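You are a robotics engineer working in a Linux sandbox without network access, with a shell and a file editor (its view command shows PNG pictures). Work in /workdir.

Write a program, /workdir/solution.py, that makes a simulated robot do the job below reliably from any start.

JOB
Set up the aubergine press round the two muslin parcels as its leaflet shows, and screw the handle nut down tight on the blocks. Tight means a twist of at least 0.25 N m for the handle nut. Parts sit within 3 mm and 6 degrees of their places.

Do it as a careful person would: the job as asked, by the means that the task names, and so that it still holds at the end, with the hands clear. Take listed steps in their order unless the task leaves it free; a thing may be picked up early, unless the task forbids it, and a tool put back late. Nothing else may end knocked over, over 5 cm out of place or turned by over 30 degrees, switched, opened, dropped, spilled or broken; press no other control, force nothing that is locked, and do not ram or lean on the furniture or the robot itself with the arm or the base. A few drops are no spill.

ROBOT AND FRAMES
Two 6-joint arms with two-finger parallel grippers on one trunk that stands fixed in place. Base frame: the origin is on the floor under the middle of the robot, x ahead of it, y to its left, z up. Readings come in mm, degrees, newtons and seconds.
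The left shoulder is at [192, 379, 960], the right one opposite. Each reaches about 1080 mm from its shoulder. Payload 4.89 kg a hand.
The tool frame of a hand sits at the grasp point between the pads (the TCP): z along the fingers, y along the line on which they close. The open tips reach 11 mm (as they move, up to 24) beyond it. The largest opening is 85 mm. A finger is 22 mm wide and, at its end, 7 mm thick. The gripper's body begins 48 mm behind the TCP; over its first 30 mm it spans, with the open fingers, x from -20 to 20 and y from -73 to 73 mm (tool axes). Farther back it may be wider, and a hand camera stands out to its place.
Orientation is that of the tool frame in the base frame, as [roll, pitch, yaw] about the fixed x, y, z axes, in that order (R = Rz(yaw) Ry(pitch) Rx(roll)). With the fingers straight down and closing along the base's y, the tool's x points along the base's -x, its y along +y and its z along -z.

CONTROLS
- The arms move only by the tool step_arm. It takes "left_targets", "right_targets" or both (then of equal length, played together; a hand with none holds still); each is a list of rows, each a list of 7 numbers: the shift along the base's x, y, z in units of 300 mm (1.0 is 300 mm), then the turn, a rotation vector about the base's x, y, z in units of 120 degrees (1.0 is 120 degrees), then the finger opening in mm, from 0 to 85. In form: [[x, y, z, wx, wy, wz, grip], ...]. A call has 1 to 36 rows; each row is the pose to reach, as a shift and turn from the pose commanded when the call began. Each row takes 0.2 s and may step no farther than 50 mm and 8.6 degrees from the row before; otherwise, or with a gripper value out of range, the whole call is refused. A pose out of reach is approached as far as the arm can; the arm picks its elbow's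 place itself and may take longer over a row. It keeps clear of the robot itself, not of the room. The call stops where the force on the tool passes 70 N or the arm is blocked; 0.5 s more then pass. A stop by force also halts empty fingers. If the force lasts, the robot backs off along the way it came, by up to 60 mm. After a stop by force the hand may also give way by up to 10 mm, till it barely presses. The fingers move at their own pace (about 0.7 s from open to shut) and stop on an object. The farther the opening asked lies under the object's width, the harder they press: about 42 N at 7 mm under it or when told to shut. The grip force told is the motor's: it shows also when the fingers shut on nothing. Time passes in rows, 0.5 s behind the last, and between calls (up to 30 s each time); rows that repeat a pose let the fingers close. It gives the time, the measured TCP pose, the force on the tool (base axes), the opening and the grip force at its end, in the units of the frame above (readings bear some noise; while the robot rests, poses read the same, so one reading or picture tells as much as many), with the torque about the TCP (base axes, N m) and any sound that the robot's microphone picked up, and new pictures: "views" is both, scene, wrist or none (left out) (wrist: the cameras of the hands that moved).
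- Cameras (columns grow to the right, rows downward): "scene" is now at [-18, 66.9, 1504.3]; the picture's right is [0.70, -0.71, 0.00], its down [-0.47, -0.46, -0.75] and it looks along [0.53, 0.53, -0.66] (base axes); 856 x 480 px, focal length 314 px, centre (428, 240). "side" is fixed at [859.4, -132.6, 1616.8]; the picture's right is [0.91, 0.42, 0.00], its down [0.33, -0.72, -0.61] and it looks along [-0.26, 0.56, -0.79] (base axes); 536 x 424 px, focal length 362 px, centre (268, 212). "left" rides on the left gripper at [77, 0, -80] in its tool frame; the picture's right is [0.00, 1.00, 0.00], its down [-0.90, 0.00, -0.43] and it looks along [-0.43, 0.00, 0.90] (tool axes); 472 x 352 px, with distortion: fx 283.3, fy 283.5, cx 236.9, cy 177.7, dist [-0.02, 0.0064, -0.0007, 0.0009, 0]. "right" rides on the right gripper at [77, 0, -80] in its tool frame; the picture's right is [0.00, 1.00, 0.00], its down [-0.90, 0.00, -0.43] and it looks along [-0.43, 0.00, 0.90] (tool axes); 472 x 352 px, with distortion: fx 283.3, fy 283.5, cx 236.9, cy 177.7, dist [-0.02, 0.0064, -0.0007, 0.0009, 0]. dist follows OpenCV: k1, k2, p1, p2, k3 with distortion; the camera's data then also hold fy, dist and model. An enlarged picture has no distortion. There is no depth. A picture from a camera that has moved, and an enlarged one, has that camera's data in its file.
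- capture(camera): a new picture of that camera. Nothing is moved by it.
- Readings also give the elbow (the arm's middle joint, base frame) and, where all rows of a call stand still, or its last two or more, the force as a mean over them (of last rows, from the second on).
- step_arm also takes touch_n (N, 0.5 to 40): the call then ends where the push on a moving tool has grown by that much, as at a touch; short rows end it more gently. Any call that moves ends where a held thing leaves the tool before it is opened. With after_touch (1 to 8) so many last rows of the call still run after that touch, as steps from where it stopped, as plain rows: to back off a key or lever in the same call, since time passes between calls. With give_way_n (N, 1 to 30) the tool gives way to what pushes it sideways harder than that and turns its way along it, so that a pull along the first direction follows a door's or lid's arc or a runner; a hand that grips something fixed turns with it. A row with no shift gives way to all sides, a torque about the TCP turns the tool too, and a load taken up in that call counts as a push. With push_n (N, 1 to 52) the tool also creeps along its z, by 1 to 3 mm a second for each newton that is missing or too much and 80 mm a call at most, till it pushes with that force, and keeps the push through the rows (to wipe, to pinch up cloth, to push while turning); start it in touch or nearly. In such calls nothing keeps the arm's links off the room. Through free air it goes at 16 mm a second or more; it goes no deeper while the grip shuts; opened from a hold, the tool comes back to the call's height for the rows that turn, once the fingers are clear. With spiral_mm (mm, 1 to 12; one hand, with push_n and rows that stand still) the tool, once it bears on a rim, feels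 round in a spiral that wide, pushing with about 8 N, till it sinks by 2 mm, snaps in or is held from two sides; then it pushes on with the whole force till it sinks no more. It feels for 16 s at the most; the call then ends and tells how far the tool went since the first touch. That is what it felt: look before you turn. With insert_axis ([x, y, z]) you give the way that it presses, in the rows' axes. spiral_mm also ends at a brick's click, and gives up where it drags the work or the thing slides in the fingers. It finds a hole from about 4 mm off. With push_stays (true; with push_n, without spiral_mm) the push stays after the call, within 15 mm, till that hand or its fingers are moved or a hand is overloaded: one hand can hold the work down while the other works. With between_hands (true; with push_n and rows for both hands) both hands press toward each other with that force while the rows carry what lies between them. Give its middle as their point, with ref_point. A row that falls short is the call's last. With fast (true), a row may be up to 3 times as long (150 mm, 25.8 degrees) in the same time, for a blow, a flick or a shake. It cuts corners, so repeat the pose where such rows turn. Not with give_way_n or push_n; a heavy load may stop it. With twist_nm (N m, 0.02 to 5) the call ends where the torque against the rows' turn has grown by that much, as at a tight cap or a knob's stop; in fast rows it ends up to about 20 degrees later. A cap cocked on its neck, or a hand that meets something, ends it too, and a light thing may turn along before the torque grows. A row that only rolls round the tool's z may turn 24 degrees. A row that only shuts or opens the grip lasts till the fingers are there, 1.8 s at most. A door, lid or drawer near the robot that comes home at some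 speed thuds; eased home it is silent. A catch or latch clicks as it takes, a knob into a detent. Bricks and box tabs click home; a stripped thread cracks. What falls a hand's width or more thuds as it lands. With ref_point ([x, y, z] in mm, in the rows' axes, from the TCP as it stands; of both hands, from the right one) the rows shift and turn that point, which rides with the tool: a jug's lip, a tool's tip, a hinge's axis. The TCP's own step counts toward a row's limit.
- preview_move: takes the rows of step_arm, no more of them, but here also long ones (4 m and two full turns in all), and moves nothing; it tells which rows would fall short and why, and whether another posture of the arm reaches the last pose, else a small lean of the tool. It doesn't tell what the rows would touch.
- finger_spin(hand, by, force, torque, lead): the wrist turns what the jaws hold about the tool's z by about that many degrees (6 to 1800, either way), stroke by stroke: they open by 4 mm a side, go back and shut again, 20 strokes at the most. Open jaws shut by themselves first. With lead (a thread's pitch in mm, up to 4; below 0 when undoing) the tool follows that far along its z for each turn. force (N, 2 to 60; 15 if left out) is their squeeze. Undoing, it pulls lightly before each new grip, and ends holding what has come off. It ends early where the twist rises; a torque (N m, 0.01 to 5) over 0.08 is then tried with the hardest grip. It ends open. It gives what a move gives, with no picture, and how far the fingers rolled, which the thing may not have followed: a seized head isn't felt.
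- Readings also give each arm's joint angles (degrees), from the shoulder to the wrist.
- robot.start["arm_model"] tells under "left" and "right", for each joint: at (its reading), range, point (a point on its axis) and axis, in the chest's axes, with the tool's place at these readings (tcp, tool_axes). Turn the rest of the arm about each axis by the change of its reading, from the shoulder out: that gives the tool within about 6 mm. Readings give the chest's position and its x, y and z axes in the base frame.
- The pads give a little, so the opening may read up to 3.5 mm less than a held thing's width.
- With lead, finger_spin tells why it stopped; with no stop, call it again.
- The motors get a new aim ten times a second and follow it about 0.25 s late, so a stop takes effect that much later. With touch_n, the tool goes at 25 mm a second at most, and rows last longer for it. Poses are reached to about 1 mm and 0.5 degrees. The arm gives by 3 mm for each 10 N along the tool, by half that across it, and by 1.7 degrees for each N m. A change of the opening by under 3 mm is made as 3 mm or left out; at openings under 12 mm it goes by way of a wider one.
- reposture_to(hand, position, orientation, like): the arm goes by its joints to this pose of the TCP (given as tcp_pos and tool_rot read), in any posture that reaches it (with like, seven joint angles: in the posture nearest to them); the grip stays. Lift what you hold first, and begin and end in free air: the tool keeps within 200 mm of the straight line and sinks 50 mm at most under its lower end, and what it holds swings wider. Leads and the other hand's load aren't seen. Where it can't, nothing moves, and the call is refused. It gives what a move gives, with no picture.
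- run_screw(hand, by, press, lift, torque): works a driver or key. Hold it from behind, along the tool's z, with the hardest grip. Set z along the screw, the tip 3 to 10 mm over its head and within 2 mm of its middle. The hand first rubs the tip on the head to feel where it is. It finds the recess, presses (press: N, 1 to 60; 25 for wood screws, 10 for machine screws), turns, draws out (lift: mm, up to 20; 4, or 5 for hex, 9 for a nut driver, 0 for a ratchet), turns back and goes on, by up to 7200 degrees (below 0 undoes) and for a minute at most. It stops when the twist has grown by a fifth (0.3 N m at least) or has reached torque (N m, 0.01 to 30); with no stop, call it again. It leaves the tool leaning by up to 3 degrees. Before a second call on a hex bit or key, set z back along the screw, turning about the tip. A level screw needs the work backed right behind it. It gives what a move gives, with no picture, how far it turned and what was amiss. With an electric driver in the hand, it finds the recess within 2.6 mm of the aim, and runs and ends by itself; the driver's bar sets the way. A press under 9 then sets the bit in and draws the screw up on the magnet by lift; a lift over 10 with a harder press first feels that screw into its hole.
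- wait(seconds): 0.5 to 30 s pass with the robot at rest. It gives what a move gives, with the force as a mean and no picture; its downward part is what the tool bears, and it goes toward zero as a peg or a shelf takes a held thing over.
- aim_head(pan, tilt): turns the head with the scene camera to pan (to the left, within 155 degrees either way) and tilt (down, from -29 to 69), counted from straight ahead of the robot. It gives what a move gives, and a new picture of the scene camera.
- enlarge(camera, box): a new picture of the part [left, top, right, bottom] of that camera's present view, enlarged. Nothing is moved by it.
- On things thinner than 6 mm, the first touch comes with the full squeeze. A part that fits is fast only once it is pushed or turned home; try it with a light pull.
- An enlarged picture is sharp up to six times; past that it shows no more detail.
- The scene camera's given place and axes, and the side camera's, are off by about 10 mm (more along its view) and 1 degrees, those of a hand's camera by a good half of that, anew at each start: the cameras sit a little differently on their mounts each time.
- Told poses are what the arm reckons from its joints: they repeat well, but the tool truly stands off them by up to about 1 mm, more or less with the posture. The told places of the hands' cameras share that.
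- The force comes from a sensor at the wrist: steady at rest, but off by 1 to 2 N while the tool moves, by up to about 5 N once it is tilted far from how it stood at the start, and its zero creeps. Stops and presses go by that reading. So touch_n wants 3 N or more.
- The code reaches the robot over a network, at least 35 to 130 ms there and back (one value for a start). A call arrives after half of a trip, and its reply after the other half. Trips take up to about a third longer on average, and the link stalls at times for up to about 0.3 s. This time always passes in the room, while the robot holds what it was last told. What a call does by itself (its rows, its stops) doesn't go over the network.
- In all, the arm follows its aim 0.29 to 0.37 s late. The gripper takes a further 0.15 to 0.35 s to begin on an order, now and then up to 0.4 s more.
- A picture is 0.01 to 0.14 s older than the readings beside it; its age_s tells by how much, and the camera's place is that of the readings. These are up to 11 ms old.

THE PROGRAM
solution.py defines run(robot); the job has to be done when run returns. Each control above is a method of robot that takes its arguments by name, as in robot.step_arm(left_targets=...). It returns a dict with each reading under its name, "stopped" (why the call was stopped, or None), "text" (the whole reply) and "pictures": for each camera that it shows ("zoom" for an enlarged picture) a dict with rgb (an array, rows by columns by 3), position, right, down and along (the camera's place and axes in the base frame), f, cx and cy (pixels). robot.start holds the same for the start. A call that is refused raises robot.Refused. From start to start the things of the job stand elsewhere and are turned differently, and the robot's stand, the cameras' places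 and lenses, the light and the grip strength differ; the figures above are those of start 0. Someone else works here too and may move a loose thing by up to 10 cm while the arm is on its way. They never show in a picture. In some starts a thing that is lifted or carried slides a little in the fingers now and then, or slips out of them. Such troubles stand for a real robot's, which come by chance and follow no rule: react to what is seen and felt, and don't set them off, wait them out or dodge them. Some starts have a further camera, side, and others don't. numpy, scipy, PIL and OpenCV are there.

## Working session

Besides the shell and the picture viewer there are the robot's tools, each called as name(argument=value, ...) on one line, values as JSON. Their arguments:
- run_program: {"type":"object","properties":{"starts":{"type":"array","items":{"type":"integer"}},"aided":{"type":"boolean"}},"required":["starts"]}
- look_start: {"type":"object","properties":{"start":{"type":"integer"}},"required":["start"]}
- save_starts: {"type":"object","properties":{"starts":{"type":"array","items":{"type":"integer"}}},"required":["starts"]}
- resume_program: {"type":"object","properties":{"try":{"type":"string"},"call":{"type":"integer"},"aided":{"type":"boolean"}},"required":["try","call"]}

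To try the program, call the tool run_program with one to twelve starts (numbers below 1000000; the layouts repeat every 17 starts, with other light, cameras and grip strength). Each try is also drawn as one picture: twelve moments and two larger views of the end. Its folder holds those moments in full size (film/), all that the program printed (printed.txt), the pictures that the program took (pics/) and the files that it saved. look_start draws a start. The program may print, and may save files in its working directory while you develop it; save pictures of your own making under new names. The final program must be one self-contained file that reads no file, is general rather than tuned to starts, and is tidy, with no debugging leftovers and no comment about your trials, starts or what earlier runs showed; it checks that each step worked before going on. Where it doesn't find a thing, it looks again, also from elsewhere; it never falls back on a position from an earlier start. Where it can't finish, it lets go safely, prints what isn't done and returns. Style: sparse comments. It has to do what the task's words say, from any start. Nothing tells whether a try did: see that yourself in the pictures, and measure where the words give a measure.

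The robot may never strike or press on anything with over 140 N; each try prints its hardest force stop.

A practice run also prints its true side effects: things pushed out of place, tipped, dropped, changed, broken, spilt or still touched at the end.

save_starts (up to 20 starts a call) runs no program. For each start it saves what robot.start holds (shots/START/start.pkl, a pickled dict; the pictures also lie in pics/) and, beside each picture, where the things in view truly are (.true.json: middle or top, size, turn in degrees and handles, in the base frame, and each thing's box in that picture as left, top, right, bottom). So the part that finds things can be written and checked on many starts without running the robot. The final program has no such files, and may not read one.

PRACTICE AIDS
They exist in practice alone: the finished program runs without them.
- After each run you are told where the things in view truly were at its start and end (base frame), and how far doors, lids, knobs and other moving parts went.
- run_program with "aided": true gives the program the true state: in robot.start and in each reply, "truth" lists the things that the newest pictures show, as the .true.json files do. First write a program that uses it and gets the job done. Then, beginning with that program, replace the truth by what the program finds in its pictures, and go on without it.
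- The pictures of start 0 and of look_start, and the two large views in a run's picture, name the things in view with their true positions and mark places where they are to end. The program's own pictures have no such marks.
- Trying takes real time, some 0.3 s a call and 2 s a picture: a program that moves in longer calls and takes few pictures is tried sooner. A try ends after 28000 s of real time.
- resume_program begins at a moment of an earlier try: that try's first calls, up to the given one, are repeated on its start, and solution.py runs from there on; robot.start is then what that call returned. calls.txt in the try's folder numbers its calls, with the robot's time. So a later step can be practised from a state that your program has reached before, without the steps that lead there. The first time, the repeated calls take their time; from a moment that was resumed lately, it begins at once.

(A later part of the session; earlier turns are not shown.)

```bash
cd /workdir; cat src/c_search.py src/d_arm.py
```

```text
# ---------------------------------------------------------------- finding things

def ground(centre, half, step, z):
    axis = np.arange(-half, half + step / 2, step)
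    x, y = np.meshgrid(axis + centre[0], axis + centre[1])
    return np.dstack([x, y, np.full_like(x, z)])


def overlay(image, points, weights, step):
    """For each cell of a grid, the weighted sum of the image at the points round it."""
    cells = np.round(points[:, :2] / step).astype(int)
    half = abs(cells).max()
    kernel = np.zeros((2 * half + 1, 2 * half + 1), np.float32)
    np.add.at(kernel, (cells[:, 1] + half, cells[:, 0] + half), weights)
    return cv2.filter2D(image.astype(np.float32), -1, kernel, borderType=cv2.BORDER_CONSTANT)


def edge_field(views, grid, step):
    """The direction of the pictures' edges on a level grid, as complex numbers of twice their angle."""
    total, count = 0, 0
    for view in views:
        tone = sample(view.tone, view.project(grid)[0])
        square = ((cv2.Sobel(tone, -1, 0, 1) - 1j * cv2.Sobel(tone, -1, 1, 0)) ** 2).sum(-1) / (8 * step) ** 2
        framed = view.frames(grid)
        total, count = total + framed * square / (abs(square) + 2), count + framed
    return gaussian_filter(total / np.maximum(count, 1), 0.7)


def from_above(shape, rest):
    """The edges and the top face that a shape shows from straight above."""
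    eye = 3000 * UP
    edges = moved_edges(rest, shape.edges)
    edges = edges[facing(edges, eye)[0] & ~shape.hides(apply(inv(rest), edges[:, :3]), apply(inv(rest), eye))]
    heights = np.arange(0.5, min(Body(shape, rest).heights[1], 110), 2.0)
    cells = np.stack([ground((0, 0), 90, 3, z).reshape(-1, 3) for z in heights], 1)
    inside = Body(shape, rest).distance(cells.reshape(-1, 3)).reshape(cells.shape[:2]) < -0.2
    tops = np.c_[cells[:, 0, :2], (inside * heights).max(1)]
    return edges, tops[inside.any(1)]


def search(shape, views, centre, half, floor=TRAY, rest=np.eye(4), count=4, step=1.5):
    """The likeliest poses of a shape that rests on a level floor, by its outline and colour."""
    edges, face = from_above(shape, rest)
    levels = np.round(edges[:, 2] / 6)
    fields = {k: edge_field(views, ground(centre, half, step, floor + edges[levels == k, 2].mean()), step)
              for k in np.unique(levels) if (levels == k).mean() > 0.08}
    grid = ground(centre, half, step, floor + np.median(face[:, 2]))
    colour = sum(v.matches(grid, shape.tint) for v in views) / np.maximum(sum(v.frames(grid) for v in views), 1)
    yaws = np.arange(0, shape.period, min(9.0, 240 / shape.radius))
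    scores = []
    for yaw in yaws:
        turned = moved_edges(turn(z=yaw), edges)
        along = (turned[:, 3] + 1j * turned[:, 4]) ** 2 / len(edges)
        lines = sum(overlay(part(field), turned[levels == k], part(along[levels == k]), step)
                    for k, field in fields.items() for part in (np.real, np.imag))
        scores.append(lines * overlay(colour, apply(turn(z=yaw), face), 1 / len(face), step))
    best, which = np.max(scores, 0), np.argmax(scores, 0)
    peaks = np.argwhere((best == maximum_filter(best, 9)) & (best > 0.06))
    peaks = sorted(map(tuple, peaks), key=lambda cell: -best[cell])[:count]
    return [Body(shape, at(*grid[cell][:2], floor, yaws[which[cell]]) @ rest) for cell in peaks]


def likeness(body, rest, views, others=()):
    """From 0 to 1: how well a resting body's edges and colour agree with the views."""
    face = apply(body.pose @ inv(rest), from_above(body.shape, rest)[1])
    colour = sum(v.matches(face, body.shape.tint).sum() for v in views) / max(sum(v.frames(face).sum() for v in views), 1)
    return colour * support(body, views, others)


def bare_table(points, views, bodies=()):
    """For each point, how many views show bare table there and how many something else."""
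    shown = np.array([v.shows(points, bodies) for v in views])
    plain = np.array([norm(v.chroma(points) - v.cast, axis=1) < 20 for v in views])
    return (shown & plain).sum(0), (shown & ~plain).sum(0)


def settle(body, views, others=()):
    """Puts a body down on the table or on a tray, whichever lies round it."""
    low = body.heights[0]
    grid = ground(body.middle, body.shape.radius + 8, 3, low + 1).reshape(-1, 3)
    table, tray = bare_table(grid[abs(body.distance(grid) - 5) < 2.5], views, [body, *others])
    body.pose = raised(body.pose, (TABLE if table.sum() > 0.8 * tray.sum() else TRAY) - low)


def colours(view, points):
    """Hue, saturation and value at the points' places in the view; all zero outside it."""
    pixels, _ = view.project(points)
    hsv = cv2.cvtColor(sample(view.rgb, pixels).reshape(-1, 1, 3) / 255, cv2.COLOR_RGB2HSV)
    inside = ((pixels >= 0) & (pixels <= view.size - 1)).all(-1)
    hue, saturation, value = np.moveaxis(hsv.reshape(points.shape) * inside[..., None], -1, 0)
    return wrap(hue), saturation, value


def is_red(view, points):
    hue, saturation, _ = colours(view, points)
    return (abs(hue + 5) < 15) & (saturation > 0.22)


def spot_pan(view, centre, half):
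    """The middle of the best red disc of the pan's size, or None."""
    step = max(1.5, half / 250)
    grid = ground(centre, half, step, TABLE + PLATFORM)
    radius = norm(ground((0, 0), 110, step, 0), axis=2)
    disc, ring = radius < 86, (radius > 88) & (radius < 110)
    kernel = (disc / disc.sum() - ring / ring.sum()).astype(np.float32)
    score = cv2.filter2D(is_red(view, grid).astype(np.float32), -1, kernel, borderType=cv2.BORDER_CONSTANT)
    return grid.reshape(-1, 3)[score.argmax(), :2] if score.max() > 0.5 else None


def spot_outline(view, image, rim, pan, ahead):
    """The pose, about so far ahead of the pan, at which the image is brighter inside a rim than outside it."""
    best, found = 0.45, None
    for yaw in heading(pan) - 90 + np.arange(-42, 43, 2):
        places = apply(at(*pan, TABLE, yaw), ground((0, ahead), 180, 5, 0).reshape(-1, 3))
        inner, outer = (sample(image, view.project(places[:, None] + apply(turn(z=yaw), rim(margin)))[0])
                        for margin in (-8, 8))
        score = np.tanh(4 * np.log(inner / outer)).mean(1)
        if score.max() > best:
            best, found = score.max(), at(*places[score.argmax()], yaw)
    return found


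def spot_leaflet(view, pan):
    """The leaflet is a pale sheet that leans back behind the pan."""
    def rim(margin):
        points = [(x, -margin) for x in np.linspace(-195, 195, 14)]
        points += [(side * (210 + margin), s) for side in (-1, 1) for s in np.linspace(20, 280, 7)]
        return [(x, 0.5 * s, 0.866 * s) for x, s in points]
    return spot_outline(view, view.rgb[..., 0] + 5, rim, pan, 260)


def spot_table(view, pan):
    """The table is bluer than what lies before it and beside it."""
    def rim(margin):
        points = [(x, -FRONT - 5 - 3 * margin, 0) for x in np.linspace(-600, 600, 20)]
        return points + [(side * (HALF_WIDTH + 2 * margin), y, 0) for side in (-1, 1) for y in range(-150, 300, 50)]
    return spot_outline(view, (view.rgb[..., 2] + 5) / (view.rgb[..., 0] + 5), rim, pan, 0)


def sight_pan(view, near):
    """The pan as a camera that may sit askew has it, but for eighths of a turn; None if it isn't there."""
    centre = spot_pan(view, near, 190)
    if centre is None:
        return None
    tries = [pan for z in (-12, -6, 0, 6, 12) for pan in search(PAN, [view], centre, 120, TABLE + z, count=1)]
    for pan in tries:
        fit(pan, [view], np.diag([5, 5, 8, 1, 1, 2]), windows=(2, 1.5, 1, 0.8))
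    pan = max(tries, key=lambda p: support(p, [view]), default=None)
    return pan if pan and support(pan, [view]) > 0.72 else None


def turn_to_spout(sightings):
    """Turns the sighted pans by eighths to the yaw that has red at the spout's place and a rib across."""
    first = heading(sightings[0][1].pose[:, 0])
    merit = np.zeros(8)
    for view, pan in sightings:
        pan.pose = pan.pose @ turn(z=45 * round(wrap(first - heading(pan.pose[:, 0])) / 45))
        for k in range(8):
            turned = Body(PAN, pan.pose @ turn(z=45 * k))
            merit[k] += is_red(view, apply(turned.pose, box(-6, 6, -99, -92, 22, 23))).mean() + 8 * support(turned, [view])
    for _, pan in sightings:
        pan.pose = pan.pose @ turn(z=45 * merit.argmax())


def solve_mount(sightings):
    """The hand camera's mount and the pan's pose from several sightings; None if they disagree."""
    turn_to_spout(sightings)
    terms = []
    for view, pan in sightings:
        fit(pan, [view], np.diag([2, 2, 2, 0.5, 0.5, 1]), windows=(1, 0.8))
        spread = inv(normal_equations(view, pan, (), 0.8)[0]) + np.diag([0.25, 0.25, 0.25, 0.08, 0.08, 0.08]) ** 2
        terms.append((view.told, inv(view.pose) @ pan.pose, np.linalg.cholesky(inv(spread)).T))

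    def errors(x):
        pose = inv(at(x[6], x[7], TABLE, x[8]))
        return np.concatenate([w @ untwist(pose @ told @ twist(x[:6]) @ seen) for told, seen, w in terms]
                              + [x[:6] / [6, 6, 6, 0.6, 0.6, 0.6]])

    x = np.r_[np.zeros(6), pan.pose[:2, 3], heading(pan.pose[:, 0])]
    x = least_squares(errors, least_squares(errors, x).x, loss="cauchy", f_scale=2).x
    if abs(errors(x)).max() > 8:
        return None
    return twist(x[:6]), at(x[6], x[7], TABLE, x[8])


def table_colour(sightings):
    ring = np.vstack([prism(arc(radius), 0, 0) for radius in (100, 110, 120)])
    return np.median(np.vstack([v.chroma(apply(p.pose, ring))[v.shows(apply(p.pose, ring), [p])]
                                for v, p in sightings]), axis=0)


# ---------------------------------------------------------------- arms

UPPER_ARM, FOREARM, WRIST_SIDE, WRIST_LINK, HAND_LENGTH = 425.0, 392.0, 134.0, 100.0, 242.0
Posture = namedtuple("Posture", "swing bend roll wrist forearm")


def spin_and_tilt(pose):
    """Splits a tool's orientation into a spin about the vertical and a tilt from it."""
    axis = np.cross(-UP, pose[:3, 2])
    tilt = axis / max(norm(axis), 1e-9) * np.degrees(np.arctan2(norm(axis), -pose[2, 2]))
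    return heading((turn(*-tilt) @ pose @ DOWN)[:, 0]), tilt


class Arm:
    def __init__(self, robot, name):
        self.robot, self.name = robot, name
        self.side = 1 if name == "left" else -1
        self.shoulder = np.add(robot.start["chest position"], robot.start["arm_model"][name]["point"][0])
        self.mount, self.cast, self.calibrated = np.eye(4), (-12, 10), False
        self.load, self.offset, self.blocked = None, np.zeros(3), []
        self.read(robot.start)
        self.opening = min(85.0, self.width)

    def read(self, reply):
        self.pose = shift(*(self.offset + reply[self.name + "_tcp_pos"]))
        self.pose[:3, :3] = Rotation.from_euler("xyz", reply[self.name + "_tool_rot"], degrees=True).as_matrix()
        self.force = np.array(reply[self.name + "_force"])
        self.torque = np.array(reply[self.name + "_torque"])
        self.width = reply[self.name + "_gripper_width"]
        self.squeeze = reply[self.name + "_gripper_force"]
        self.stopped = reply["stopped"]

    def posture(self, pose, bend=20.0):
        """The elbow-up posture for a tool pose, or None if it is out of reach."""
        along = pose[:3, 2]
        wrist = pose[:3, 3] - HAND_LENGTH * along
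        out = wrist - self.shoulder
        if norm(out[:2]) < 330:
            return None
        swing = np.radians(heading(out)) + self.side * np.arcsin(WRIST_SIDE / norm(out[:2]))
        ahead, beside = np.array([np.cos(swing), np.sin(swing), 0]), np.array([-np.sin(swing), np.cos(swing), 0])
        link = np.cross(along, beside)
        link /= norm(link)
        span = np.hypot((out - WRIST_LINK * link) @ ahead, (out - WRIST_LINK * link)[2])
        cosine = (span ** 2 - UPPER_ARM ** 2 - FOREARM ** 2) / (2 * UPPER_ARM * FOREARM)
        roll = np.degrees(np.arctan2(np.cross(pose[:3, 0], link) @ along, -link @ pose[:3, 0]))
        if not -0.85 < cosine < np.cos(np.radians(bend)) or abs(roll) > 185 - bend:
            return None
        joint = wrist - WRIST_LINK * link
        return Posture(np.degrees(swing), np.degrees(np.arccos(cosine)), roll,
                       wrist, joint + self.side * 127 * beside)

    def between(self, a, b, length=45.0, angle=8.0):
        """Poses from a to b, turning the way that the wrist's range allows."""
        (spin_a, tilt_a), (spin_b, tilt_b) = spin_and_tilt(a), spin_and_tilt(b)
        spin = wrap(spin_b - spin_a)
        ends = [self.posture(pose, 5.0) for pose in (a, b)]
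        if all(ends):
            rough = ends[1].swing - ends[1].roll - ends[0].swing + ends[0].roll
            spin = rough + wrap(spin - rough)
        count = max(1, int(np.ceil(max(norm((b - a)[:3, 3]) / length, (abs(spin) + norm(tilt_b - tilt_a)) / angle))))
        return [shift(*(a[:3, 3] + t * (b - a)[:3, 3])) @ turn(*(tilt_a + t * (tilt_b - tilt_a)))
                @ turn(z=spin_a + t * spin) @ DOWN for t in np.arange(1, count + 1) / count]

    def play(self, poses, opening=None, **options):
        """Runs through the poses, a row each, until the end or a stop."""
        self.opening = self.opening if opening is None else float(np.clip(opening, 0, 85))
        poses = list(poses)
        while poses:
            rows = []
            for pose in poses[:36]:
                rotation = Rotation.from_matrix(pose[:3, :3] @ self.pose[:3, :3].T).as_rotvec(degrees=True)
                if rows and norm(rotation) > 170:
                    break
                rows.append([*(pose - self.pose)[:3, 3] / 300, *rotation / 120, self.opening])
            del poses[:len(rows)]
            self.read(self.robot.step_arm(**{self.name + "_targets": rows}, **options))
            if self.stopped:
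                return False
        return True

    def move(self, *targets, opening=None, length=45.0, rest=1, **options):
        poses = [self.pose]
        for target in targets:
            poses += self.between(poses[-1], target, length)
        return self.play(poses[1:] + poses[-1:] * rest, opening, **options)

    def lower(self, target, straight, slow=5.0, touch=6.0):
        """Goes to the target, straight down from that height and slowly at the end; stops at a touch."""
        above = raised(target, min(straight, self.pose[2, 3] - target[2, 3]))
        near = raised(target, min(slow, above[2, 3] - target[2, 3]))
        self.play(self.between(self.pose, above, 5.0, 2.0) + [above] + self.between(above, near, 5.0)
                  + self.between(near, target, 1.8) + [target], touch_n=touch)

    def feel_in(self):
        """Searches in a spiral for the seat of what the hand holds."""
        rows = [[0] * 6 + [self.opening]] * 2
        self.read(self.robot.step_arm(**{self.name + "_targets": rows}, push_n=8, spiral_mm=3, insert_axis=[0, 0, -1]))

    def rise(self, height):
        self.move(raised(self.pose, min(height, 15)), raised(self.pose, height), length=18)

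    def roll(self, angle, step=22.5, **options):
        """Turns the tool about its own axis; clockwise is positive for a hand that points down."""
        count = int(np.ceil(abs(angle) / step))
        rows = [[0, 0, 0, *self.pose[:3, 2] * angle * (k + 1) / count / 120, self.opening] for k in range(count)]
        self.read(self.robot.step_arm(**{self.name + "_targets": rows}, **options))
        return not self.stopped

    def grip(self, opening):
        self.play([self.pose] * 3, opening)

    @property
    def held(self):
        return Body(self.load.shape, self.pose @ self.load.pose)

    @property
    def gripping(self):
        return self.squeeze > 5 and self.width > self.opening + 2

    def look(self, points=None):
        """A view from the hand's camera, enlarged to fit the points."""
        if points is None:
            picture = self.robot.capture(camera=self.name)["pictures"][self.name]
        else:
            local = apply(inv(self.pose @ CAMERA @ self.mount), points)
            pixels = local[:, :2] / np.maximum(local[:, 2:], 1) * HAND_FOCAL + HAND_PICTURE / 2
            low, high = np.clip(pixels.min(0) - 12, 0, HAND_PICTURE), np.clip(pixels.max(0) + 12, 0, HAND_PICTURE)
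            half = HAND_PICTURE / 2 * np.clip(((high - low) / HAND_PICTURE).max(), 0.22, 0.98)
            middle = np.clip((low + high) / 2, half, HAND_PICTURE - half)
            picture = self.robot.enlarge(camera=self.name, box=np.r_[middle - half, middle + half].tolist())["pictures"]["zoom"]
        view = View(picture, self.mount, self.width, self.cast)
        self.offset += (view.tool - self.pose)[:3, 3]
        self.pose = view.tool
        return view

    def clearance(self, pose, obstacles, opening=None, limit=30.0):
        """The free space round the hand and the wrist; negative where they would hit or fall short."""
        posture = self.posture(pose, 12.0)
        if posture is None:
            return -100.0
        hand = Body(gripper(round(self.opening if opening is None else opening)), pose)
        joints = np.array([posture.wrist, posture.forearm, (posture.wrist + posture.forearm) / 2])
        gaps = [limit, apply(pose, hand.shape.corners)[:, 2].min() + 3 - TABLE, joints[:, 2].min() - 70 - TABLE]
        for body in obstacles:
            gaps += [hand.gap(body, limit), body.distance(joints).min() - 70]
        return min(gaps)

    def viewpoints(self, target, distance, obstacles, aim=(0, 0)):
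        """All free tool poses that have the target at that distance, aim degrees off the picture's middle."""
        poses = []
        for yaw, pitch in product(range(0, 360, 20), (-40, -25, -10, 5, 20, 35)):
            attitude = turn(z=yaw) @ turn(y=pitch) @ DOWN
            sight = apply(attitude @ CAMERA @ turn(*aim), (0, 0, distance))
            pose = shift(*(target - sight)) @ attitude
            high = apply(pose, gripper(85).corners)[:, 2].min() > TABLE + 135
            if high and self.posture(pose, 28.0) and self.clearance(pose, obstacles, 85) >= 25:
                poses.append(pose)
        return [pose for pose in poses if all(norm((pose - spot)[:3, 3]) > 90 for spot in self.blocked)]

    def route(self, target, obstacles):
        """Waypoints of a free way to the target: straight, or up, across and down, or else by a random search."""
        def room(pose):
            gap = self.clearance(pose, obstacles, limit=16.0)
            if self.load is not None:
                load = Body(self.load.shape, pose @ self.load.pose)
                gap = min([gap, load.heights[0] - TABLE - 20] + [load.gap(body, 16.0) for body in obstacles])
            return gap

        def needed(pose):
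            return min([15.0] + [slack + 0.1 * norm((pose - end)[:3, 3]) for end, slack in ends])

        def free(*stops):
            return all(room(p) >= needed(p) for a, b in zip(stops, stops[1:]) for p in self.between(a, b, 15.0, 6.0))

        if room(target) < -1:
            raise Trouble(f"the {self.name} arm has no room at its goal")
        ends = [(end, max(room(end), -3) - 3) for end in (self.pose, target)]
        top = max(self.pose[2, 3], target[2, 3])
        for height in (None, top, top + 35, top + 70, top + 110, top + 160):
            way = [] if height is None else [raised(p, height - p[2, 3]) for p in (self.pose, target)]
            if free(self.pose, *way, target):
                return [*way, target]
        trees, random = ([[self.pose]], [[target]]), np.random.default_rng(0)
        for k in range(600):
            own, other = trees[k % 2], trees[1 - k % 2]
            way = own[random.integers(len(own))]
            turning = self.between(way[-1], other[0][0])
            pose = (turning[random.integers(len(turning))] if random.random() < 0.5 else way[-1]).copy()
            pose[:3, 3] = way[-1][:3, 3] + random.uniform((-90, -80, 0), (60, 80, 70)) * random.choice((0.4, 1))
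            if free(way[-1], pose):
                own.append([*way, pose])
                rest = min(other, key=lambda w: norm((w[-1] - pose)[:3, 3]))
                if free(pose, rest[-1]):
                    way = (own[-1] + rest[::-1])[::1 - 2 * (k % 2)]
                    for i in range(len(way) - 2, 0, -1):
                        if free(way[i - 1], way[i + 1]):
                            del way[i]
                    return way[1:]
        raise Trouble(f"the {self.name} arm has no free way")

    def travel(self, target, obstacles, opening=None):
        self.move(*self.route(target, obstacles), opening=opening, rest=2)
        if self.stopped or norm((self.pose - target)[:3, 3]) > 6:
            self.blocked.append(target)
            raise Trouble(f"the {self.name} arm didn't arrive ({self.stopped})")
```

```bash
cd /workdir; cat src/e_grasps.py; cat tr.py | head -40; cat dev/rec.py; cat dev/ed.py
```

```text
# ---------------------------------------------------------------- parts and grasps

Grasp = namedtuple("Grasp", "pose width cost")
Plan = namedtuple("Plan", "cost arm body start grasp opening goal")
Step = namedtuple("Step", "shape places")
Entry = namedtuple("Entry", "outward hover straight drop sag")
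Part = namedtuple("Part", "count sure entry grasps rests flips")


def pinches(tips, yaw, tilt, width, cost=0.0):
    """Both ways round to have the fingertips at a point of a part, closing along its y turned by yaw."""
    pose = shift(*tips) @ turn(z=yaw) @ turn(y=tilt) @ DOWN @ shift(z=-tip_reach(width))
    return [Grasp(pose @ turn(z=roll), width, cost + abs(tilt) / 10) for roll in (0, 180)]


def grasps_for(shape):
    """A positive tilt leans the hand toward the x that goes with the closing direction."""
    grasps = []
    for side in (-1, 1):
        if shape is STAVE:
            for tilt in (0, 10, 20, 30, 38)[side < 0:]:
                grasps += pinches((-13 * side * np.tan(np.radians(tilt)), 0, 83), 0, side * tilt, 12)
            for tilt in (45, 60):
                grasps += pinches((0, 0, 78), 0, side * tilt, 12, 3)
            for tilt in (0, 15, 30, 40, 50, 60)[side < 0:]:
                back = 11 * np.cos(np.radians(tilt)) - 5 if tilt >= 30 else -tilt / 5
                grasps += pinches((0, side * back, 78), 90, side * tilt, 32, 4)
        elif shape is PARCEL:
            for offset, tilt in ((19, 12), (18, 20), (17.5, 30)):
                grasps += pinches((side * offset, 25, 37), 0, side * tilt, 34.5)
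        elif shape is HOOP:
            for yaw in range(0, 180, 15):
                grasps += pinches(apply(turn(z=yaw), (0, side * 59, 14.5)), yaw, 0, 16)
        elif shape is BOARD:
            for tilt in (0, 7, 14)[side < 0:]:
                grasps += pinches((0, 24.6, 22.5 + tilt / 10), 90, side * tilt, 12.4, tilt / 5)
            for tilt in (0, 15, 30):
                grasps += pinches((side * 17, 24.6, 13 + tilt / 6), 0, side * tilt, 12, 5)
        elif shape is BLOCK:
            for tilt in (0, 10, -10, 20, -20):
                grasps += pinches((side * 4, 0, 14), 0, tilt, 72)
            for tilt in (35, 45, 55):
                grasps += pinches((side, 0, 13), 0, side * tilt, 72)
            for tilt in (0, 12, 24, -12):
                grasps += pinches((0, side * 21, 14), 90, side * tilt, 20, 1.0)
        elif shape is PAN:
            for yaw in range(0, 180, 20):
                grasps += pinches(apply(turn(z=yaw), (-7 * side, 0, 127)), yaw, side * 45, 12)
        else:
            for tilt in (0, 8)[side < 0:]:
                grasps += pinches((0, 0, 13 + tilt / 5), 0, side * tilt, 29.5, tilt / 4)
    return grasps


def part(shape, count, sure, entry, falls=(), flip=None):
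    """What the job needs to know of a kind of part: falls turn it onto its other sides, flip onto itself."""
    centred = shift(*-shape.middle)
    rests = [raised(fall @ centred, -Body(shape, fall @ centred).heights[0]) for fall in falls]
    flips = [] if flip is None else [inv(centred) @ flip @ centred]
    return shape, Part(count, sure, Entry(*entry), grasps_for(shape), [np.eye(4), *rests], [np.eye(4), *flips])


KIT = dict([part(PARCEL, 2, 0.42, (25, 22, 12, 0, 6)),
            part(STAVE, 8, 0.3, (12, 32, 24, 0, 9), (turn(x=90), turn(y=90)), turn(y=180)),
            part(HOOP, 1, 0.36, (0, 58, 54, 1.5, 3)),
            part(BOARD, 2, 0.3, (8, 50, 44, 0, 5)),
            part(BLOCK, 2, 0.45, (8, 28, 22, 0, 2.4), (turn(y=90),), turn(y=180)),
            part(NUT, 1, 0.22, (0, 26, 20, 0, 6)),
            part(PAN, 1, 1, (0, 0, 0, 0, 0))])
ROUND = (HOOP, NUT)
NUT_START, NUT_SEAT = 134.6, 123.5
HUB_GRASP = min(KIT[NUT].grasps, key=lambda grasp: grasp.cost)
RELEASE = 5.5


def leaflet_steps():
    """Each step's shape with its equally good places in the pan's frame."""
    def turns(pose, step):
        return [pose @ turn(z=yaw) for yaw in range(0, 360, step)]
    steps = [Step(PARCEL, [turn(z=yaw) @ shift(0, 1.6, PLATFORM)]) for yaw in (0, 180)]
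    steps += [Step(STAVE, turns(turn(z=yaw) @ at(SLOT_RADIUS, 0, SLOT_FLOOR, 90), 180)) for yaw in range(0, 360, 45)]
    steps += [Step(HOOP, turns(shift(z=96.5), 15))]
    steps += [Step(BOARD, [at(0, 0, 77.5, yaw)]) for yaw in (0, 180)]
    steps += [Step(BLOCK, turns(shift(x, 0, 99.5), 180)) for x in (-SEAT_OFFSET, SEAT_OFFSET)]
    return steps + [Step(NUT, turns(shift(z=NUT_START), 15))]


STEPS = leaflet_steps()


def misfit(body, goals):
    """How far a body's middle is off the nearest of the goals, and by what angle."""
    errors = [(body.middle - apply(goal, body.shape.middle), norm(untwist(inv(goal) @ body.pose)[3:])) for goal in goals]
    offset, angle = min(errors, key=lambda error: error[1])
    return offset, lean(body.pose) if body.shape in ROUND else angle


def disorder(body, goals):
    """Over 1 where a part sits too far off its place, or nearly so."""
    offset, angle = misfit(body, goals)
    return max(norm(offset[:2]) / 2.6, abs(offset[2]) / 3, angle / 5)


def in_press(body):
    return body.heights[0] > TRAY + 3


def strain(arm, pose, rise):
    """A cost for a pose near the arm's limits; infinite if it, or the pose above it, is out of reach."""
    low = pose[2, 2] < -0.45 and arm.posture(pose, 16.0)
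    high = low and arm.posture(raised(pose, rise), 16.0)
    if not high:
        return np.inf
    return max(0, 40 - min(low.bend, high.bend)) / 8 + max(0, abs(low.roll) - 110) / 40


def strains(arms, shape, poses):
    """The cost of holding a part at each pose, by each arm, with each grasp."""
    return np.array([[[strain(arm, pose @ grasp.pose, 60) + grasp.cost / 2 for grasp in KIT[shape].grasps]
                      for arm in arms] for pose in poses])


def twins(body):
    return [body.pose @ flip for flip in KIT[body.shape].flips]


def best_plan(arms, body, goals, obstacles, shunned):
    """The cheapest way for one arm to take a part and set it at one of the goals, or None."""
    starts, best = twins(body), None
    costs = strains(arms, body.shape, starts)[:, None] + strains(arms, body.shape, goals)
    for index in np.argsort(costs, axis=None)[:400]:
        start, goal, arm, grasp = np.unravel_index(index, costs.shape)
        start, goal, arm, grasp = starts[start], goals[goal], arms[arm], KIT[body.shape].grasps[grasp]
        cost = costs.flat[index]
        if cost >= (best.cost if best else np.inf):
            break
        setting = arm.clearance(goal @ grasp.pose, obstacles, min(85, grasp.width + RELEASE - 1), 6.0)
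        for play in (16, 12, 7, 4) if setting >= 0 else ():
            opening = min(85, grasp.width + play)
            taking = arm.clearance(start @ grasp.pose, obstacles, opening, 6.0)
            if taking > min(2, play - 3.5):
                cost += (28 - taking - setting - play) / 4 + shunned[arm, id(grasp)]
                if best is None or cost < best.cost:
                    best = Plan(cost, arm, body, start, grasp, opening, goal)
                break
    return best


def relay_plan(arms, body, spots, goals, obstacles, shunned):
    """A plan that stands a part on one of the spots so that it can go on to a goal from there, or None."""
    stops = [at(*spot, TABLE, yaw) @ shift(*-body.shape.middle[:2]) for spot in spots
             for yaw in range(0, body.shape.period, 30)]
    if not stops:
        return None
    costs = strains(arms, body.shape, stops)
    there, onward = (strains(arms, body.shape, poses).min(0) + costs for poses in (twins(body), goals))
    costs = there.min((1, 2)) + onward.min((1, 2))
    found = []
    for k in np.argsort(costs)[:40]:
        if costs[k] >= min([cost for cost, _ in found], default=np.inf) - 1:
            break
        first = best_plan(arms, body, [stops[k]], obstacles, shunned)
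        second = first and best_plan(arms, Body(body.shape, stops[k]), goals, obstacles, Counter())
        if second:
            found.append((first.cost + second.cost, first))
    return min(found, key=lambda option: option[0])[1] if found else None
import json,glob,pickle,numpy as np
def truth(s):
    T={}
    for f in glob.glob(f'/workdir/shots/{s}/pics/*.true.json'):
        for t in json.load(open(f))['things']:
            T[(t['name'],tuple(t['centre']))]=t
    return sorted(T.values(),key=lambda t:t['name'])
if __name__=='__main__':
  for s in range(17):
    T=truth(s); S=pickle.load(open(f'shots/{s}/start.pkl','rb'))
    print('---',s,list(S['pictures']),'L',S['left_tcp_pos'],S['left_tool_rot'],'R',S['right_tcp_pos'],S['right_tool_rot'],S['head pan, tilt'],S['chest position'],S['pictures']['scene']['f'])
    p=[t for t in T if 'pan' in t['name']][0]
    print('pan',p['centre'],p['yaw'],p['size'],p['foot_top_z'])
    a=np.radians(p['yaw']); R=np.array([[np.cos(a),np.sin(a)],[-np.sin(a),np.cos(a)]])
    out={}
    for t in T:
        d=R@(np.array(t['centre'][:2])-p['centre'][:2])
        out.setdefault(t['name'],[]).append('(%d,%d,%d|%d%s)'%(d[0],d[1],t['foot_top_z'][0],(t['yaw']-p['yaw']+180)%360-180,'' if t['tilt']==0 else ' tilt%d'%t['tilt']))
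    for k,v in out.items():
        if 'pan' not in k: print('  ',k[-6:],' '.join(v))


import pickle, time as _time
from PIL import Image
class Rec:
    """Dev wrapper: records pictures."""
    def __init__(s,r): s.r=r; s.Refused=r.Refused; s.start=r.start; s.pics=[]; s.tag=''; s.last=r.start; s.n=0; s.logs=[]; s.k=0; s.calls=[]
    def __getattr__(s,k):
        f=getattr(s.r,k)
        def g(**kw):
            s.n+=1
            o=f(**kw)
            if 'left_tcp_pos' in o: s.last=o
            s.calls.append((s.n,k,kw,{a:b for a,b in o.items() if a not in('pictures','truth')}))
            if o.get('truth'): s.truth=o['truth']
            if o.get('stopped') and 'as much as was asked' not in o['stopped']: log('  STOP',o['stopped'][:150])
            if k not in('capture','enlarge'):
                snd=[l for l in o['text'].split('\n') if 'sound' in l.lower() or 'heard' in l.lower()]
                if snd: log('  SOUND',*snd)
            else:
                c=kw['camera']; s.pics.append(dict(pic=list(o['pictures'].values())[0],cam=c,tag=s.tag,n=s.n,wide=k=='capture' and c in HANDS,truth=o.get('truth'),w=s.last.get(c+'_gripper_width')))
            return o
        return g
    def save(s,**extra):
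        pickle.dump(dict(pics=s.pics,logs=s.logs,calls=s.calls,**extra),open('rec.pkl','wb'))
np.set_printoptions(precision=2,suppress=True,linewidth=200)
def pl(b): return '%s(%.1f,%.1f,%.1f|%.1f lean %.1f)'%(b.shape.name,*b.middle,heading(b.pose[:,0]),lean(b.pose))
SH={s.name:s for s in (PAN,ROOM,LEAFLET,STAVE,HOOP,PARCEL,BOARD,BLOCK,NUT)}
def pk(b): return b and (b.shape.name,b.pose.copy())
def unpk(t): return t and Body(SH[t[0]],t[1])
def draw(v,bodies,k=1,col=(0,255,0)):
    im=cv2.resize(v.rgb.astype(np.uint8),None,fx=k,fy=k,interpolation=cv2.INTER_CUBIC)
    for b in bodies:
        e=moved_edges(b.pose,b.shape.edges); e=e[facing(e,v.pose[:3,3])[0]]
        e=e[v.shows(e[:,:3],[o for o in bodies if o.shape is not LEAFLET])]
        for u in (v.project(e[:,:3])[0]+.5)*k-.5: cv2.circle(im,(int(u[0]*16),int(u[1]*16)),9,col,-1,cv2.LINE_AA,4)
    return im
REC=None
def log(tag,*a,view=None,bodies=()):
    o=[pl(x) if isinstance(x,Body) else '%.2f'%x if isinstance(x,(float,np.floating)) else x[:24] if isinstance(x,str) and x.startswith('stopped in row') and tag!='  STOP' else x for x in a]
    with open('log.txt','a') as f: print('%4d %4.0fs'%(REC.n,REC.last['time']),tag,*o,file=f)
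    if view is not None:
        REC.logs.append(dict(tag=tag,n=REC.n,pic=len(REC.pics)-1,bodies=[pk(b) for b in bodies]))
        Image.fromarray(draw(view,bodies)).save('v%04d_%s.jpg'%(REC.n,tag.split()[0]),quality=92)
def checkpoint(J):
    pickle.dump(dict(n=REC.n,start={x:REC.start[x] for x in REC.start if x!='truth'},pan=pk(J.pan),fixtures=[pk(b) for b in J.fixtures],loose=[pk(b) for b in J.loose],built={k:pk(b) for k,b in J.built.items()},
        arms=[(a.mount,a.cast,a.calibrated,a.opening) for a in J.arms],st={a:getattr(J,a) for a in('frame','surveyed','refuted','doubts')},
        views=[(p['pic'],p['cam'],p['w']) for p in REC.pics if p.get('wide')][-9:]),open('ck%04d.pkl'%REC.n,'wb'))
    log('=== ck',len(J.built))
def restore(robot,path):
    global REC
    D=pickle.load(open(path,'rb'))
    REC=Rec(robot); REC.start=D['start']; REC.n=D['n']; J=Job(REC); REC.last=D['start']
    J.pan=unpk(D['pan']); J.fixtures=[unpk(b) for b in D.get('fixtures') or [D['leaflet']]]; J.loose=[unpk(b) for b in D['loose']]; J.built={k:unpk(b) for k,b in D['built'].items()}
    J.__dict__.update(D['st'])
    r=REC.wait(seconds=0.5)
    for a,t in zip(J.arms,D['arms']): a.mount,a.cast,a.calibrated,a.opening=t; a.read(r)
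    A={a.name:a for a in J.arms}
    J.views=[View(p,A[c].mount,w,A[c].cast) for p,c,w in D['views']]
    REC.pics=[dict(pic=p,cam=c,w=w,wide=True,n=0,tag='',truth=None) for p,c,w in D['views']]
    return J
def judge(T):
    p=[t for t in T if 'pan' in t['name']]
    if not p: return 'no pan'
    P=at(*p[0]['centre'][:2],TABLE,p[0]['yaw'])@shift(0,8.5,0); o={}
    S=[t['centre'][:2] for t in T if 'stave' in t['name'] and norm(t['centre'][:2]-P[:2,3])<58]
    if len(S)==8: P[:2,3]=np.mean(S,0)
    N={'muslin parcel':(PARCEL,(0,25.7,26)),'basket stave':(STAVE,(0,0,50)),'steel hoop':(HOOP,(0,0,8.7)),'half board':(BOARD,(0,26.6,13)),'pressing block':(BLOCK,(0,0,12)),'handle nut':(NUT,(0,0,18.25))}
    for t in T:
        if t['name'] in N:
            sh,c=N[t['name']]; G=[P@g for s in STEPS if s.shape is sh for g in s.places]
            if sh is PARCEL: G=[g@shift(0,-1.6,0) for g in G]
            if sh is NUT: G=[P@shift(z=NUT_SEAT)]
            d=min(norm(apply(g,c)-t['centre']) for g in G)
            a=0 if sh in ROUND else min(abs(wrap(heading(g[:,0])-t['yaw'],sh.period)) for g in G if norm(apply(g,c)-t['centre'])<d+.1)
            o.setdefault(sh.name[:6],[]).append('%.1f/%.0f'%(d,max(a,min(t['tilt'],180-t['tilt']))))
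    return '; '.join('%s x%d %.1f/%d'%(k,len(v),max(float(x.split('/')[0]) for x in v),max(int(x.split('/')[1]) for x in v)) for k,v in o.items())
def drive(J):
    import traceback
    try:
        t=J.work()
        try:
            a=min(J.ready,key=lambda a:norm((a.pose-J.pan.pose)[:3,3])); a.rise(60); REC.truth=None; v=a.look(apply(J.pan.pose,prism(arc(100),0,150))); log('end',view=v,bodies=[J.pan,*J.built.values()])
            if REC.truth: print(judge(REC.truth)); log('JUDGE',judge(REC.truth))
        except Exception as e: print('judge',repr(e))
        J.finish()
        print('tight' if J.tight else 'NOT DONE %s'%t,len(J.built),'t=%.0f'%REC.last['time'],[l.split('TROUBLE')[1].strip()[:44] for l in open('log.txt') if 'TROUBLE' in l])
    except Exception: print(traceback.format_exc()[-900:])
    finally: REC.save(arms={a.name:(a.mount,a.cast) for a in J.arms})
def run(robot):
    global REC
    if RESUME: return drive(restore(robot,RESUME))
    REC=Rec(robot); drive(Job(REC))
RESUME=None
def sub(f,a,b):
    f='/workdir/'+f; s=open(f).read(); assert s.count(a)==1,(f,s.count(a),a); open(f,'w').write(s.replace(a,b))
def cut(f,a,b,new):
    f='/workdir/'+f; s=open(f).read(); i=s.index(a); j=s.index(b,i) if b else len(s); open(f,'w').write(s[:i]+new+s[j:])
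A,B,C,D,E,F=['src/'+n+'.py' for n in('a_shapes','b_vision','c_search','d_arm','e_grasps','f_job')]
```

```bash
cd /workdir; sed -n 1,330p src/f_job.py
```

```text
# ---------------------------------------------------------------- the bench

class Bench:
    """Knows where things are, and looks for them."""

    def __init__(self, robot):
        self.robot = robot
        self.arms = [Arm(robot, name) for name in HANDS]
        self.pan = self.frame = None
        self.fixtures, self.loose, self.built, self.views, self.refuted = [], [], {}, [], []

    def things(self, *without):
        return [body for body in (self.pan, *self.loose, *self.built.values()) if body and body not in without]

    def obstacles(self, *without):
        return self.things(*without) + self.fixtures

    def missing(self, shape):
        return KIT[shape].count - sum(body.shape is shape for body in self.things())

    @property
    def ready(self):
        return [arm for arm in self.arms if arm.calibrated]

    def park(self, arm):
        """Draws an arm back toward its shoulder, as far from the pan as the room allows."""
        places = [shift(*arm.shoulder[:2]) @ turn(z=bearing) @ shift(470, 0, 1080) @ DOWN for bearing in range(-25, 26, 5)]
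        places = [place for place in places if arm.clearance(place, self.fixtures, 85) > 25] or places
        pan = np.zeros(3) if self.pan is None else self.pan.middle
        place = max(places, key=lambda p: arm.side * np.cross(pan - arm.shoulder, p[:3, 3] - arm.shoulder)[2])
        if norm((place - arm.pose)[:3, 3]) > 60:
            arm.travel(place, self.obstacles())

    def employ(self, arm):
        for other in self.arms:
            if other is not arm:
                self.park(other)

    def head_views(self):
        yield View(self.robot.start["pictures"]["scene"])
        for arm in self.arms:
            self.park(arm)
        for pan in (0, 40, -40):
            yield View(self.robot.aim_head(pan=pan, tilt=40)["pictures"]["scene"])
        if "side" in self.robot.start["pictures"]:
            yield View(self.robot.capture(camera="side")["pictures"]["side"])

    def find_press(self, first=0):
        for view in islice(self.head_views(), first, None):
            centre = spot_pan(view, (750, 0), 750)
            table = None if centre is None else spot_table(view, centre)
            if table is not None:
                leaflet = spot_leaflet(view, centre)
                self.pan, self.frame = Body(PAN, at(*centre, TABLE)), table
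                self.fixtures = [Body(ROOM, table), Body(LEAFLET, table @ shift(y=200) if leaflet is None else leaflet)]
                return
        raise Trouble("the pan on its table isn't in sight")

    def calibrate(self, arm):
        """Finds the hand camera's mount and the pan from six views of it."""
        poses = []
        for distance, *aim in ((250, 0, 0), (330, 10, 22), (330, 10, -22), (250, 0, 0), (380, -14, 0), (300, 14, 0)):
            options = arm.viewpoints(self.pan.pose[:3, 3] + 25 * UP, distance, self.obstacles(), aim)
            options = [p for p in options if (p @ CAMERA)[2, 2] < -0.72]
            if options:
                poses.append(max(options, key=lambda p: -0.01 * lean(p) + min(
                    [2.0] + [norm(p[:3, :3] - q[:3, :3]) for q in poses])))
        if len(poses) < 5:
            return
        self.employ(arm)
        sightings = []
        for pose in 3 * sorted(poses, key=lambda p: arm.posture(p).roll):
            arm.travel(pose, self.obstacles(), opening=85)
            view = arm.look(apply(self.pan.pose, prism(arc(115), 0, 30)))
            pan = sight_pan(view, self.pan.pose[:2, 3])
            if pan is None:
                centre = spot_pan(arm.look(), self.pan.pose[:2, 3], 250)
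                self.pan.pose = self.pan.pose if centre is None else at(*centre, TABLE)
                continue
            self.pan.pose = at(*pan.pose[:2, 3], TABLE)
            sightings = [*sightings, (view, pan)][-len(poses):]
            result = solve_mount(sightings) if len(sightings) == len(poses) else None
            if result is not None:
                (arm.mount, self.pan.pose), arm.cast, arm.calibrated = result, table_colour(sightings), True
                log("cal", arm.name, untwist(arm.mount), self.pan)
                return

    def views_of(self, spot, points=None):
        """Three views of a spot on the table from different sides, enlarged to the points if there are any."""
        target, views = np.r_[spot[:2], TABLE + 50], []
        arm = min(self.ready, key=lambda a: norm(a.shoulder - target))
        self.employ(arm)
        options = arm.viewpoints(target, 400, self.obstacles(), (8, 0)) or arm.viewpoints(target, 520, self.obstacles(), (8, 0))
        outward = np.sign(apply(inv(self.frame), target)[0]) or 1
        for x, y in ((-95, -160), (105, -90), (5, 80))[:len(options)]:
            eye, now = target + self.frame[:3, :3] @ (outward * x, y, 0), arm.posture(arm.pose, 5)
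            costs = [norm((p @ CAMERA)[:2, 3] - eye[:2]) + 0.4 * abs(arm.posture(p).roll - (now.roll if now else 0))
                     for p in options]
            arm.travel(options.pop(np.argmin(costs)), self.obstacles(), opening=85)
            views.append(arm.look(points))
        if points is None:
            self.views = (self.views + views)[-9:]
        return views

    def on_table(self, body, views):
        x, y, _ = apply(inv(self.frame), body.middle)
        showing = sum(view.shows(body.middle[None], self.fixtures)[0] for view in views)
        return abs(x) < HALF_WIDTH and y > -FRONT - 15 and showing > 1 and min(map(body.gap, self.fixtures)) > -10

    def gather(self, views, spot, shapes, fallen):
        """Adds the missing parts of these shapes that the views show round a spot."""
        found = []
        for shape in filter(self.missing, shapes):
            for rest in KIT[shape].rests[:None if fallen else 1]:
                for body in search(shape, views, spot, 280, rest=rest, count=KIT[shape].count + 3):
                    if self.on_table(body, views):
                        fit(body, views, on_level(body, height=3), windows=(3, 2, 1.5))
                        found.append((likeness(body, rest, views) / KIT[shape].sure, body))
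        for merit, body in sorted(found, key=lambda candidate: -candidate[0]):
            if merit > 1 and self.missing(body.shape) and sum(norm(body.middle - p) < 8 for p in self.refuted) < 2:
                if all(body.gap(other) > -2.5 for other in self.things()):
                    settle(body, views, self.things())
                    self.loose.append(body)
                    log("found", body, merit, view=views[0] if fallen else None, bodies=[body])

    def survey(self):
        for x, shapes in ((-265, (STAVE, HOOP)), (265, (PARCEL, BOARD, BLOCK, NUT))):
            spot = apply(self.frame, (x, 25, 0))
            views = self.views_of(spot)
            self.gather(views, spot, shapes if views else (), False)
            if views and any(map(self.missing, shapes)):
                self.gather(views, spot, shapes, True)

    def look_round(self, spot):
        """Looks afresh at everything round a spot."""
        views = self.views_of(spot)
        if not views:
            return
        if norm((self.pan.middle - spot)[:2]) < 180:
            self.find_pan(views)
            self.review()
        for body in [body for body in self.loose if not in_press(body)]:
            showing = [v for v in views if v.frames(apply(body.pose, body.shape.corners)).all()]
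            if len(showing) > 1 and support(body, showing, self.things(body)) < 0.4:
                self.loose.remove(body)
                log("gone", body)
        self.gather(views, spot, KIT, True)

    def seek(self, shape):
        """Searches the table until no part of that shape is missing."""
        for x, y in ((-265, 25), (265, 25), (0, -40), (-330, 200), (330, 200), (-450, -40), (450, -40)):
            if self.missing(shape):
                self.look_round(apply(self.frame, (x, y, 0)))

    def find_pan(self, views):
        def merit(pan):
            built = [Body(b.shape, pan.pose @ inv(self.pan.pose) @ b.pose) for b in self.built.values()]
            fit(pan, views, on_level(pan), built, (3, 2, 1.5, 1))
            spout = np.mean([is_red(v, apply(pan.pose, box(-6, 6, -99, -92, 22, 23))) for v in views])
            return support(pan, views, built) + 0.1 * spout
        guesses = [self.pan, *search(PAN, views, self.pan.middle, 150, TABLE, count=2)]
        pans = [Body(PAN, guess.pose @ turn(z=yaw)) for guess in guesses for yaw in range(0, 360, 45)]
        best, pan = max(((merit(pan), pan) for pan in pans), key=lambda option: option[0])
        log("find_pan", pan, best, view=views[0], bodies=[pan])
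        if best > 0.45:
            self.move_press(pan.pose)

    def move_press(self, pose):
        for body in filter(in_press, self.things(self.pan)):
            body.pose = pose @ inv(self.pan.pose) @ body.pose
        self.pan.pose = pose

    def check_press(self, *views, held=()):
        pan, others = Body(PAN, self.pan.pose), [*filter(in_press, self.things(self.pan)), *held]
        fit(pan, views, on_level(pan, 2, 1), others, (2, 1.5, 1, 0.8))
        log("pan", untwist(inv(self.pan.pose) @ pan.pose)[[0, 1, 5]], support(pan, views, others), view=views[0], bodies=[pan] + others)
        if support(pan, views, others) < 0.42:
            raise Lost(self.pan)
        self.move_press(pan.pose)

    def places(self, k):
        return [self.pan.pose @ place for place in STEPS[k].places]

    def sight_in_press(self, shape, views):
        """Forgets the parts of a shape in the press, and gives those that the views show there."""
        known = [body for body in self.things() if body.shape is shape and in_press(body)]
        self.built = {k: body for k, body in self.built.items() if body not in known}
        self.loose = [body for body in self.loose if body not in known]
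        places = [self.places(k)[0] for k, step in enumerate(STEPS) if step.shape is shape]
        tries = [Body(shape, pose) for pose in places + [body.pose for body in known]]
        tries += search(shape, views, self.pan.middle, 110, places[0][2, 3], count=KIT[shape].count + 1)
        ranked, found = [], []
        for body in tries:
            others = self.things() + [other for other in known if other.gap(body) > -1]
            fit(body, views, on_level(body, height=1, tilt=1), others, (3, 2, 1.5, 1))
            ranked.append((support(body, views, others), body))
        for merit, body in sorted(ranked, key=lambda option: -option[0]):
            if all(body.gap(other) > -1 for other in found):
                log("  in press", body, merit, *misfit(body, [min((p for k, s in enumerate(STEPS) if s.shape is shape for p in self.places(k)), key=lambda p: norm(p - body.pose))]), "*" * int(merit > 0.63))
                found += [body] if merit > 0.63 else []
        return found[:self.missing(shape)]

    def review(self):
        """Works out afresh which of the topmost parts sit in their places; those that sit wrong count as loose."""
        views = self.views_of(self.pan.middle, apply(self.pan.pose, prism(arc(95), 0, 150)))
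        first = min(k for k in range(len(STEPS) + 1) if k not in self.built)
        if len(views) < 2 or first == len(STEPS):
            return
        self.check_press(*views)
        shape, found = STEPS[first].shape, self.sight_in_press(STEPS[first].shape, views)
        if first and not found:
            shape, found = STEPS[first - 1].shape, self.sight_in_press(STEPS[first - 1].shape, views)
        self.loose += found
        for body, k in product(found, [k for k, step in enumerate(STEPS) if step.shape is shape]):
            error = disorder(body, self.places(k))
            if error < 1 or error < 1.5 and not best_plan(self.ready, body, self.places(k), self.obstacles(body), Counter()):
                self.loose.remove(body)
                self.built[k] = body
        log("review", len(self.built), len(self.loose), view=views[0], bodies=found)

    def free_spots(self, shape):
        """Places on the bare table, near the pan, where a part can stand."""
        reach = norm((shape.corners - shape.middle)[:, :2], axis=1).max() + 12
        patch, spots = np.vstack([prism(arc(r, 10), TABLE, TABLE) for r in (reach / 2, reach)]), []
        grid = ground(self.pan.middle, 240, 20, TABLE + 10).reshape(-1, 3)
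        room = np.min([body.distance(grid) for body in self.obstacles()], axis=0)
        for spot in sorted(grid[room > reach + 15, :2], key=lambda p: norm(p - self.pan.middle[:2]) + 0.3 * norm(p)):
            table, other = bare_table(patch + np.r_[spot, 0], self.views, self.things())
            if (table > 0).all() and other.sum() < 0.08 * table.sum() and all(norm(spot - s) > 45 for s in spots):
                spots.append(spot)
        return spots[:10]


# ---------------------------------------------------------------- the job

TWIST_AIM, TWIST_ENOUGH = 0.39, 0.3


class Job(Bench):
    def __init__(self, robot):
        super().__init__(robot)
        self.surveyed = self.tight = False
        self.doubts, self.shunned, self.plan = [], Counter(), None

    def goals(self, k):
        """The poses of step k's part; a block's run through the two boards' seats as these lie."""
        shape, places = STEPS[k]
        if shape is BLOCK:
            seats = [apply(inv(self.pan.pose) @ board.pose, [(x, 24.6, 0) for x in (-SEAT_OFFSET, SEAT_OFFSET)])
                     for board in self.built.values() if board.shape is BOARD]
            a, b = (pair[abs(pair[:, 0] - places[0][0, 3]).argmin()] for pair in seats)
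            places = [at((a[0] + b[0]) / 2, 0, places[0][2, 3], heading(a - b) + yaw) for yaw in (-90, 90)]
        return [raised(self.pan.pose @ place, KIT[shape].entry.drop) for place in places]

    def choose(self, k):
        """The plan for step k that leaves the easiest parts for the like steps after it, and whether it is direct."""
        shape, goals = STEPS[k].shape, self.goals(k)
        if all(body.shape is not shape for body in self.loose):
            self.seek(shape)
        bodies = [body for body in self.loose if body.shape is shape]
        later = [j for j, step in enumerate(STEPS) if step.shape is shape and j != k and j not in self.built]
        taking = [strains(self.ready, shape, twins(body)).min(0) for body in bodies]
        setting = [strains(self.ready, shape, self.goals(j)).min(0) for j in later]
        costs = np.array([[min((a + b).min(), 10) for b in setting] for a in taking]).reshape(len(bodies), len(later))
        below = [body for body in self.built.values() if shape is HOOP and body.shape is STAVE]
        options = []
        for i, body in enumerate(bodies):
            rest = np.delete(costs, i, 0)
            plan = best_plan(self.ready, body, goals, self.obstacles(body, *below), self.shunned)
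            options.append((rest[linear_sum_assignment(rest)].sum() + (plan.cost if plan else 14), body, plan))
        for _, body, plan in sorted(options, key=lambda option: option[0]):
            if plan is not None:
                return plan, True
            plan = relay_plan(self.ready, body, self.free_spots(shape), goals, self.obstacles(body, *below), self.shunned)
            if plan is not None:
                return plan, False
        self.doubts += [body.middle for body in bodies[:1]] + [self.pan.middle]
        raise Trouble(f"no {shape.name} can be brought to its place")

    def take(self, plan):
        arm, body, grasp = plan.arm, plan.body, plan.grasp
        body.pose, others = plan.start, self.things(body)

        def look():
            view, before = arm.look(apply(body.pose, body.shape.corners)), body.middle
            fit(body, [view], on_level(body), others)
            log("look", body, body.middle - before, support(body, [view], others), view=view, bodies=[body])
            return support(body, [view], others), norm(body.middle - before)

        def give_up():
            arm.rise(60)
            self.loose.remove(body)
            self.refuted.append(body.middle)
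            raise Lost(body)

        self.employ(arm)
        hover = 22 + body.heights[1] - apply(body.pose @ grasp.pose, gripper(round(grasp.width)).corners)[:, 2].min()
        arm.travel(raised(body.pose @ grasp.pose, hover), self.obstacles(), plan.opening)
        first, _ = look()
        if first < 0.45:
            give_up()
        target = body.pose @ grasp.pose
        arm.lower(raised(target, -1.0 if body.shape is BOARD else 0), hover - 10)
        log("down", untwist(inv(target) @ arm.pose), arm.force, arm.stopped)
        second, moved = look()
        if second < 0.6 * first or moved > 3 or arm.pose[2, 3] > target[2, 3] + 2.5:
            give_up()
        arm.grip(grasp.width - 8)
        log("grip", arm.width, arm.squeeze, arm.force)
        if not arm.gripping or abs(arm.width + 0.5 - grasp.width) > 3:
            arm.grip(plan.opening)
            give_up()
        self.loose.remove(body)
        arm.load = Body(body.shape, inv(arm.pose) @ body.pose)
        arm.rise(50)
        self.check_hold(arm, arm.look(apply(arm.held.pose, body.shape.corners)))

    def check_hold(self, arm, view, others=()):
        """Measures how the part lies in the fingers now."""
        if not arm.gripping:
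            raise Trouble(f"the {arm.load.shape.name} slipped out")
        body = arm.held
        fit(body, [view], in_fingers(body, arm.pose, 0.2, 0.3), others, (2, 1.5, 1, 0.8))
        log("hold", untwist(inv(arm.held.pose) @ body.pose), support(body, [view], others), arm.width, view=view, bodies=[body])
        arm.load.pose = inv(arm.pose) @ body.pose

    def let_go(self, arm):
        body = arm.held
```

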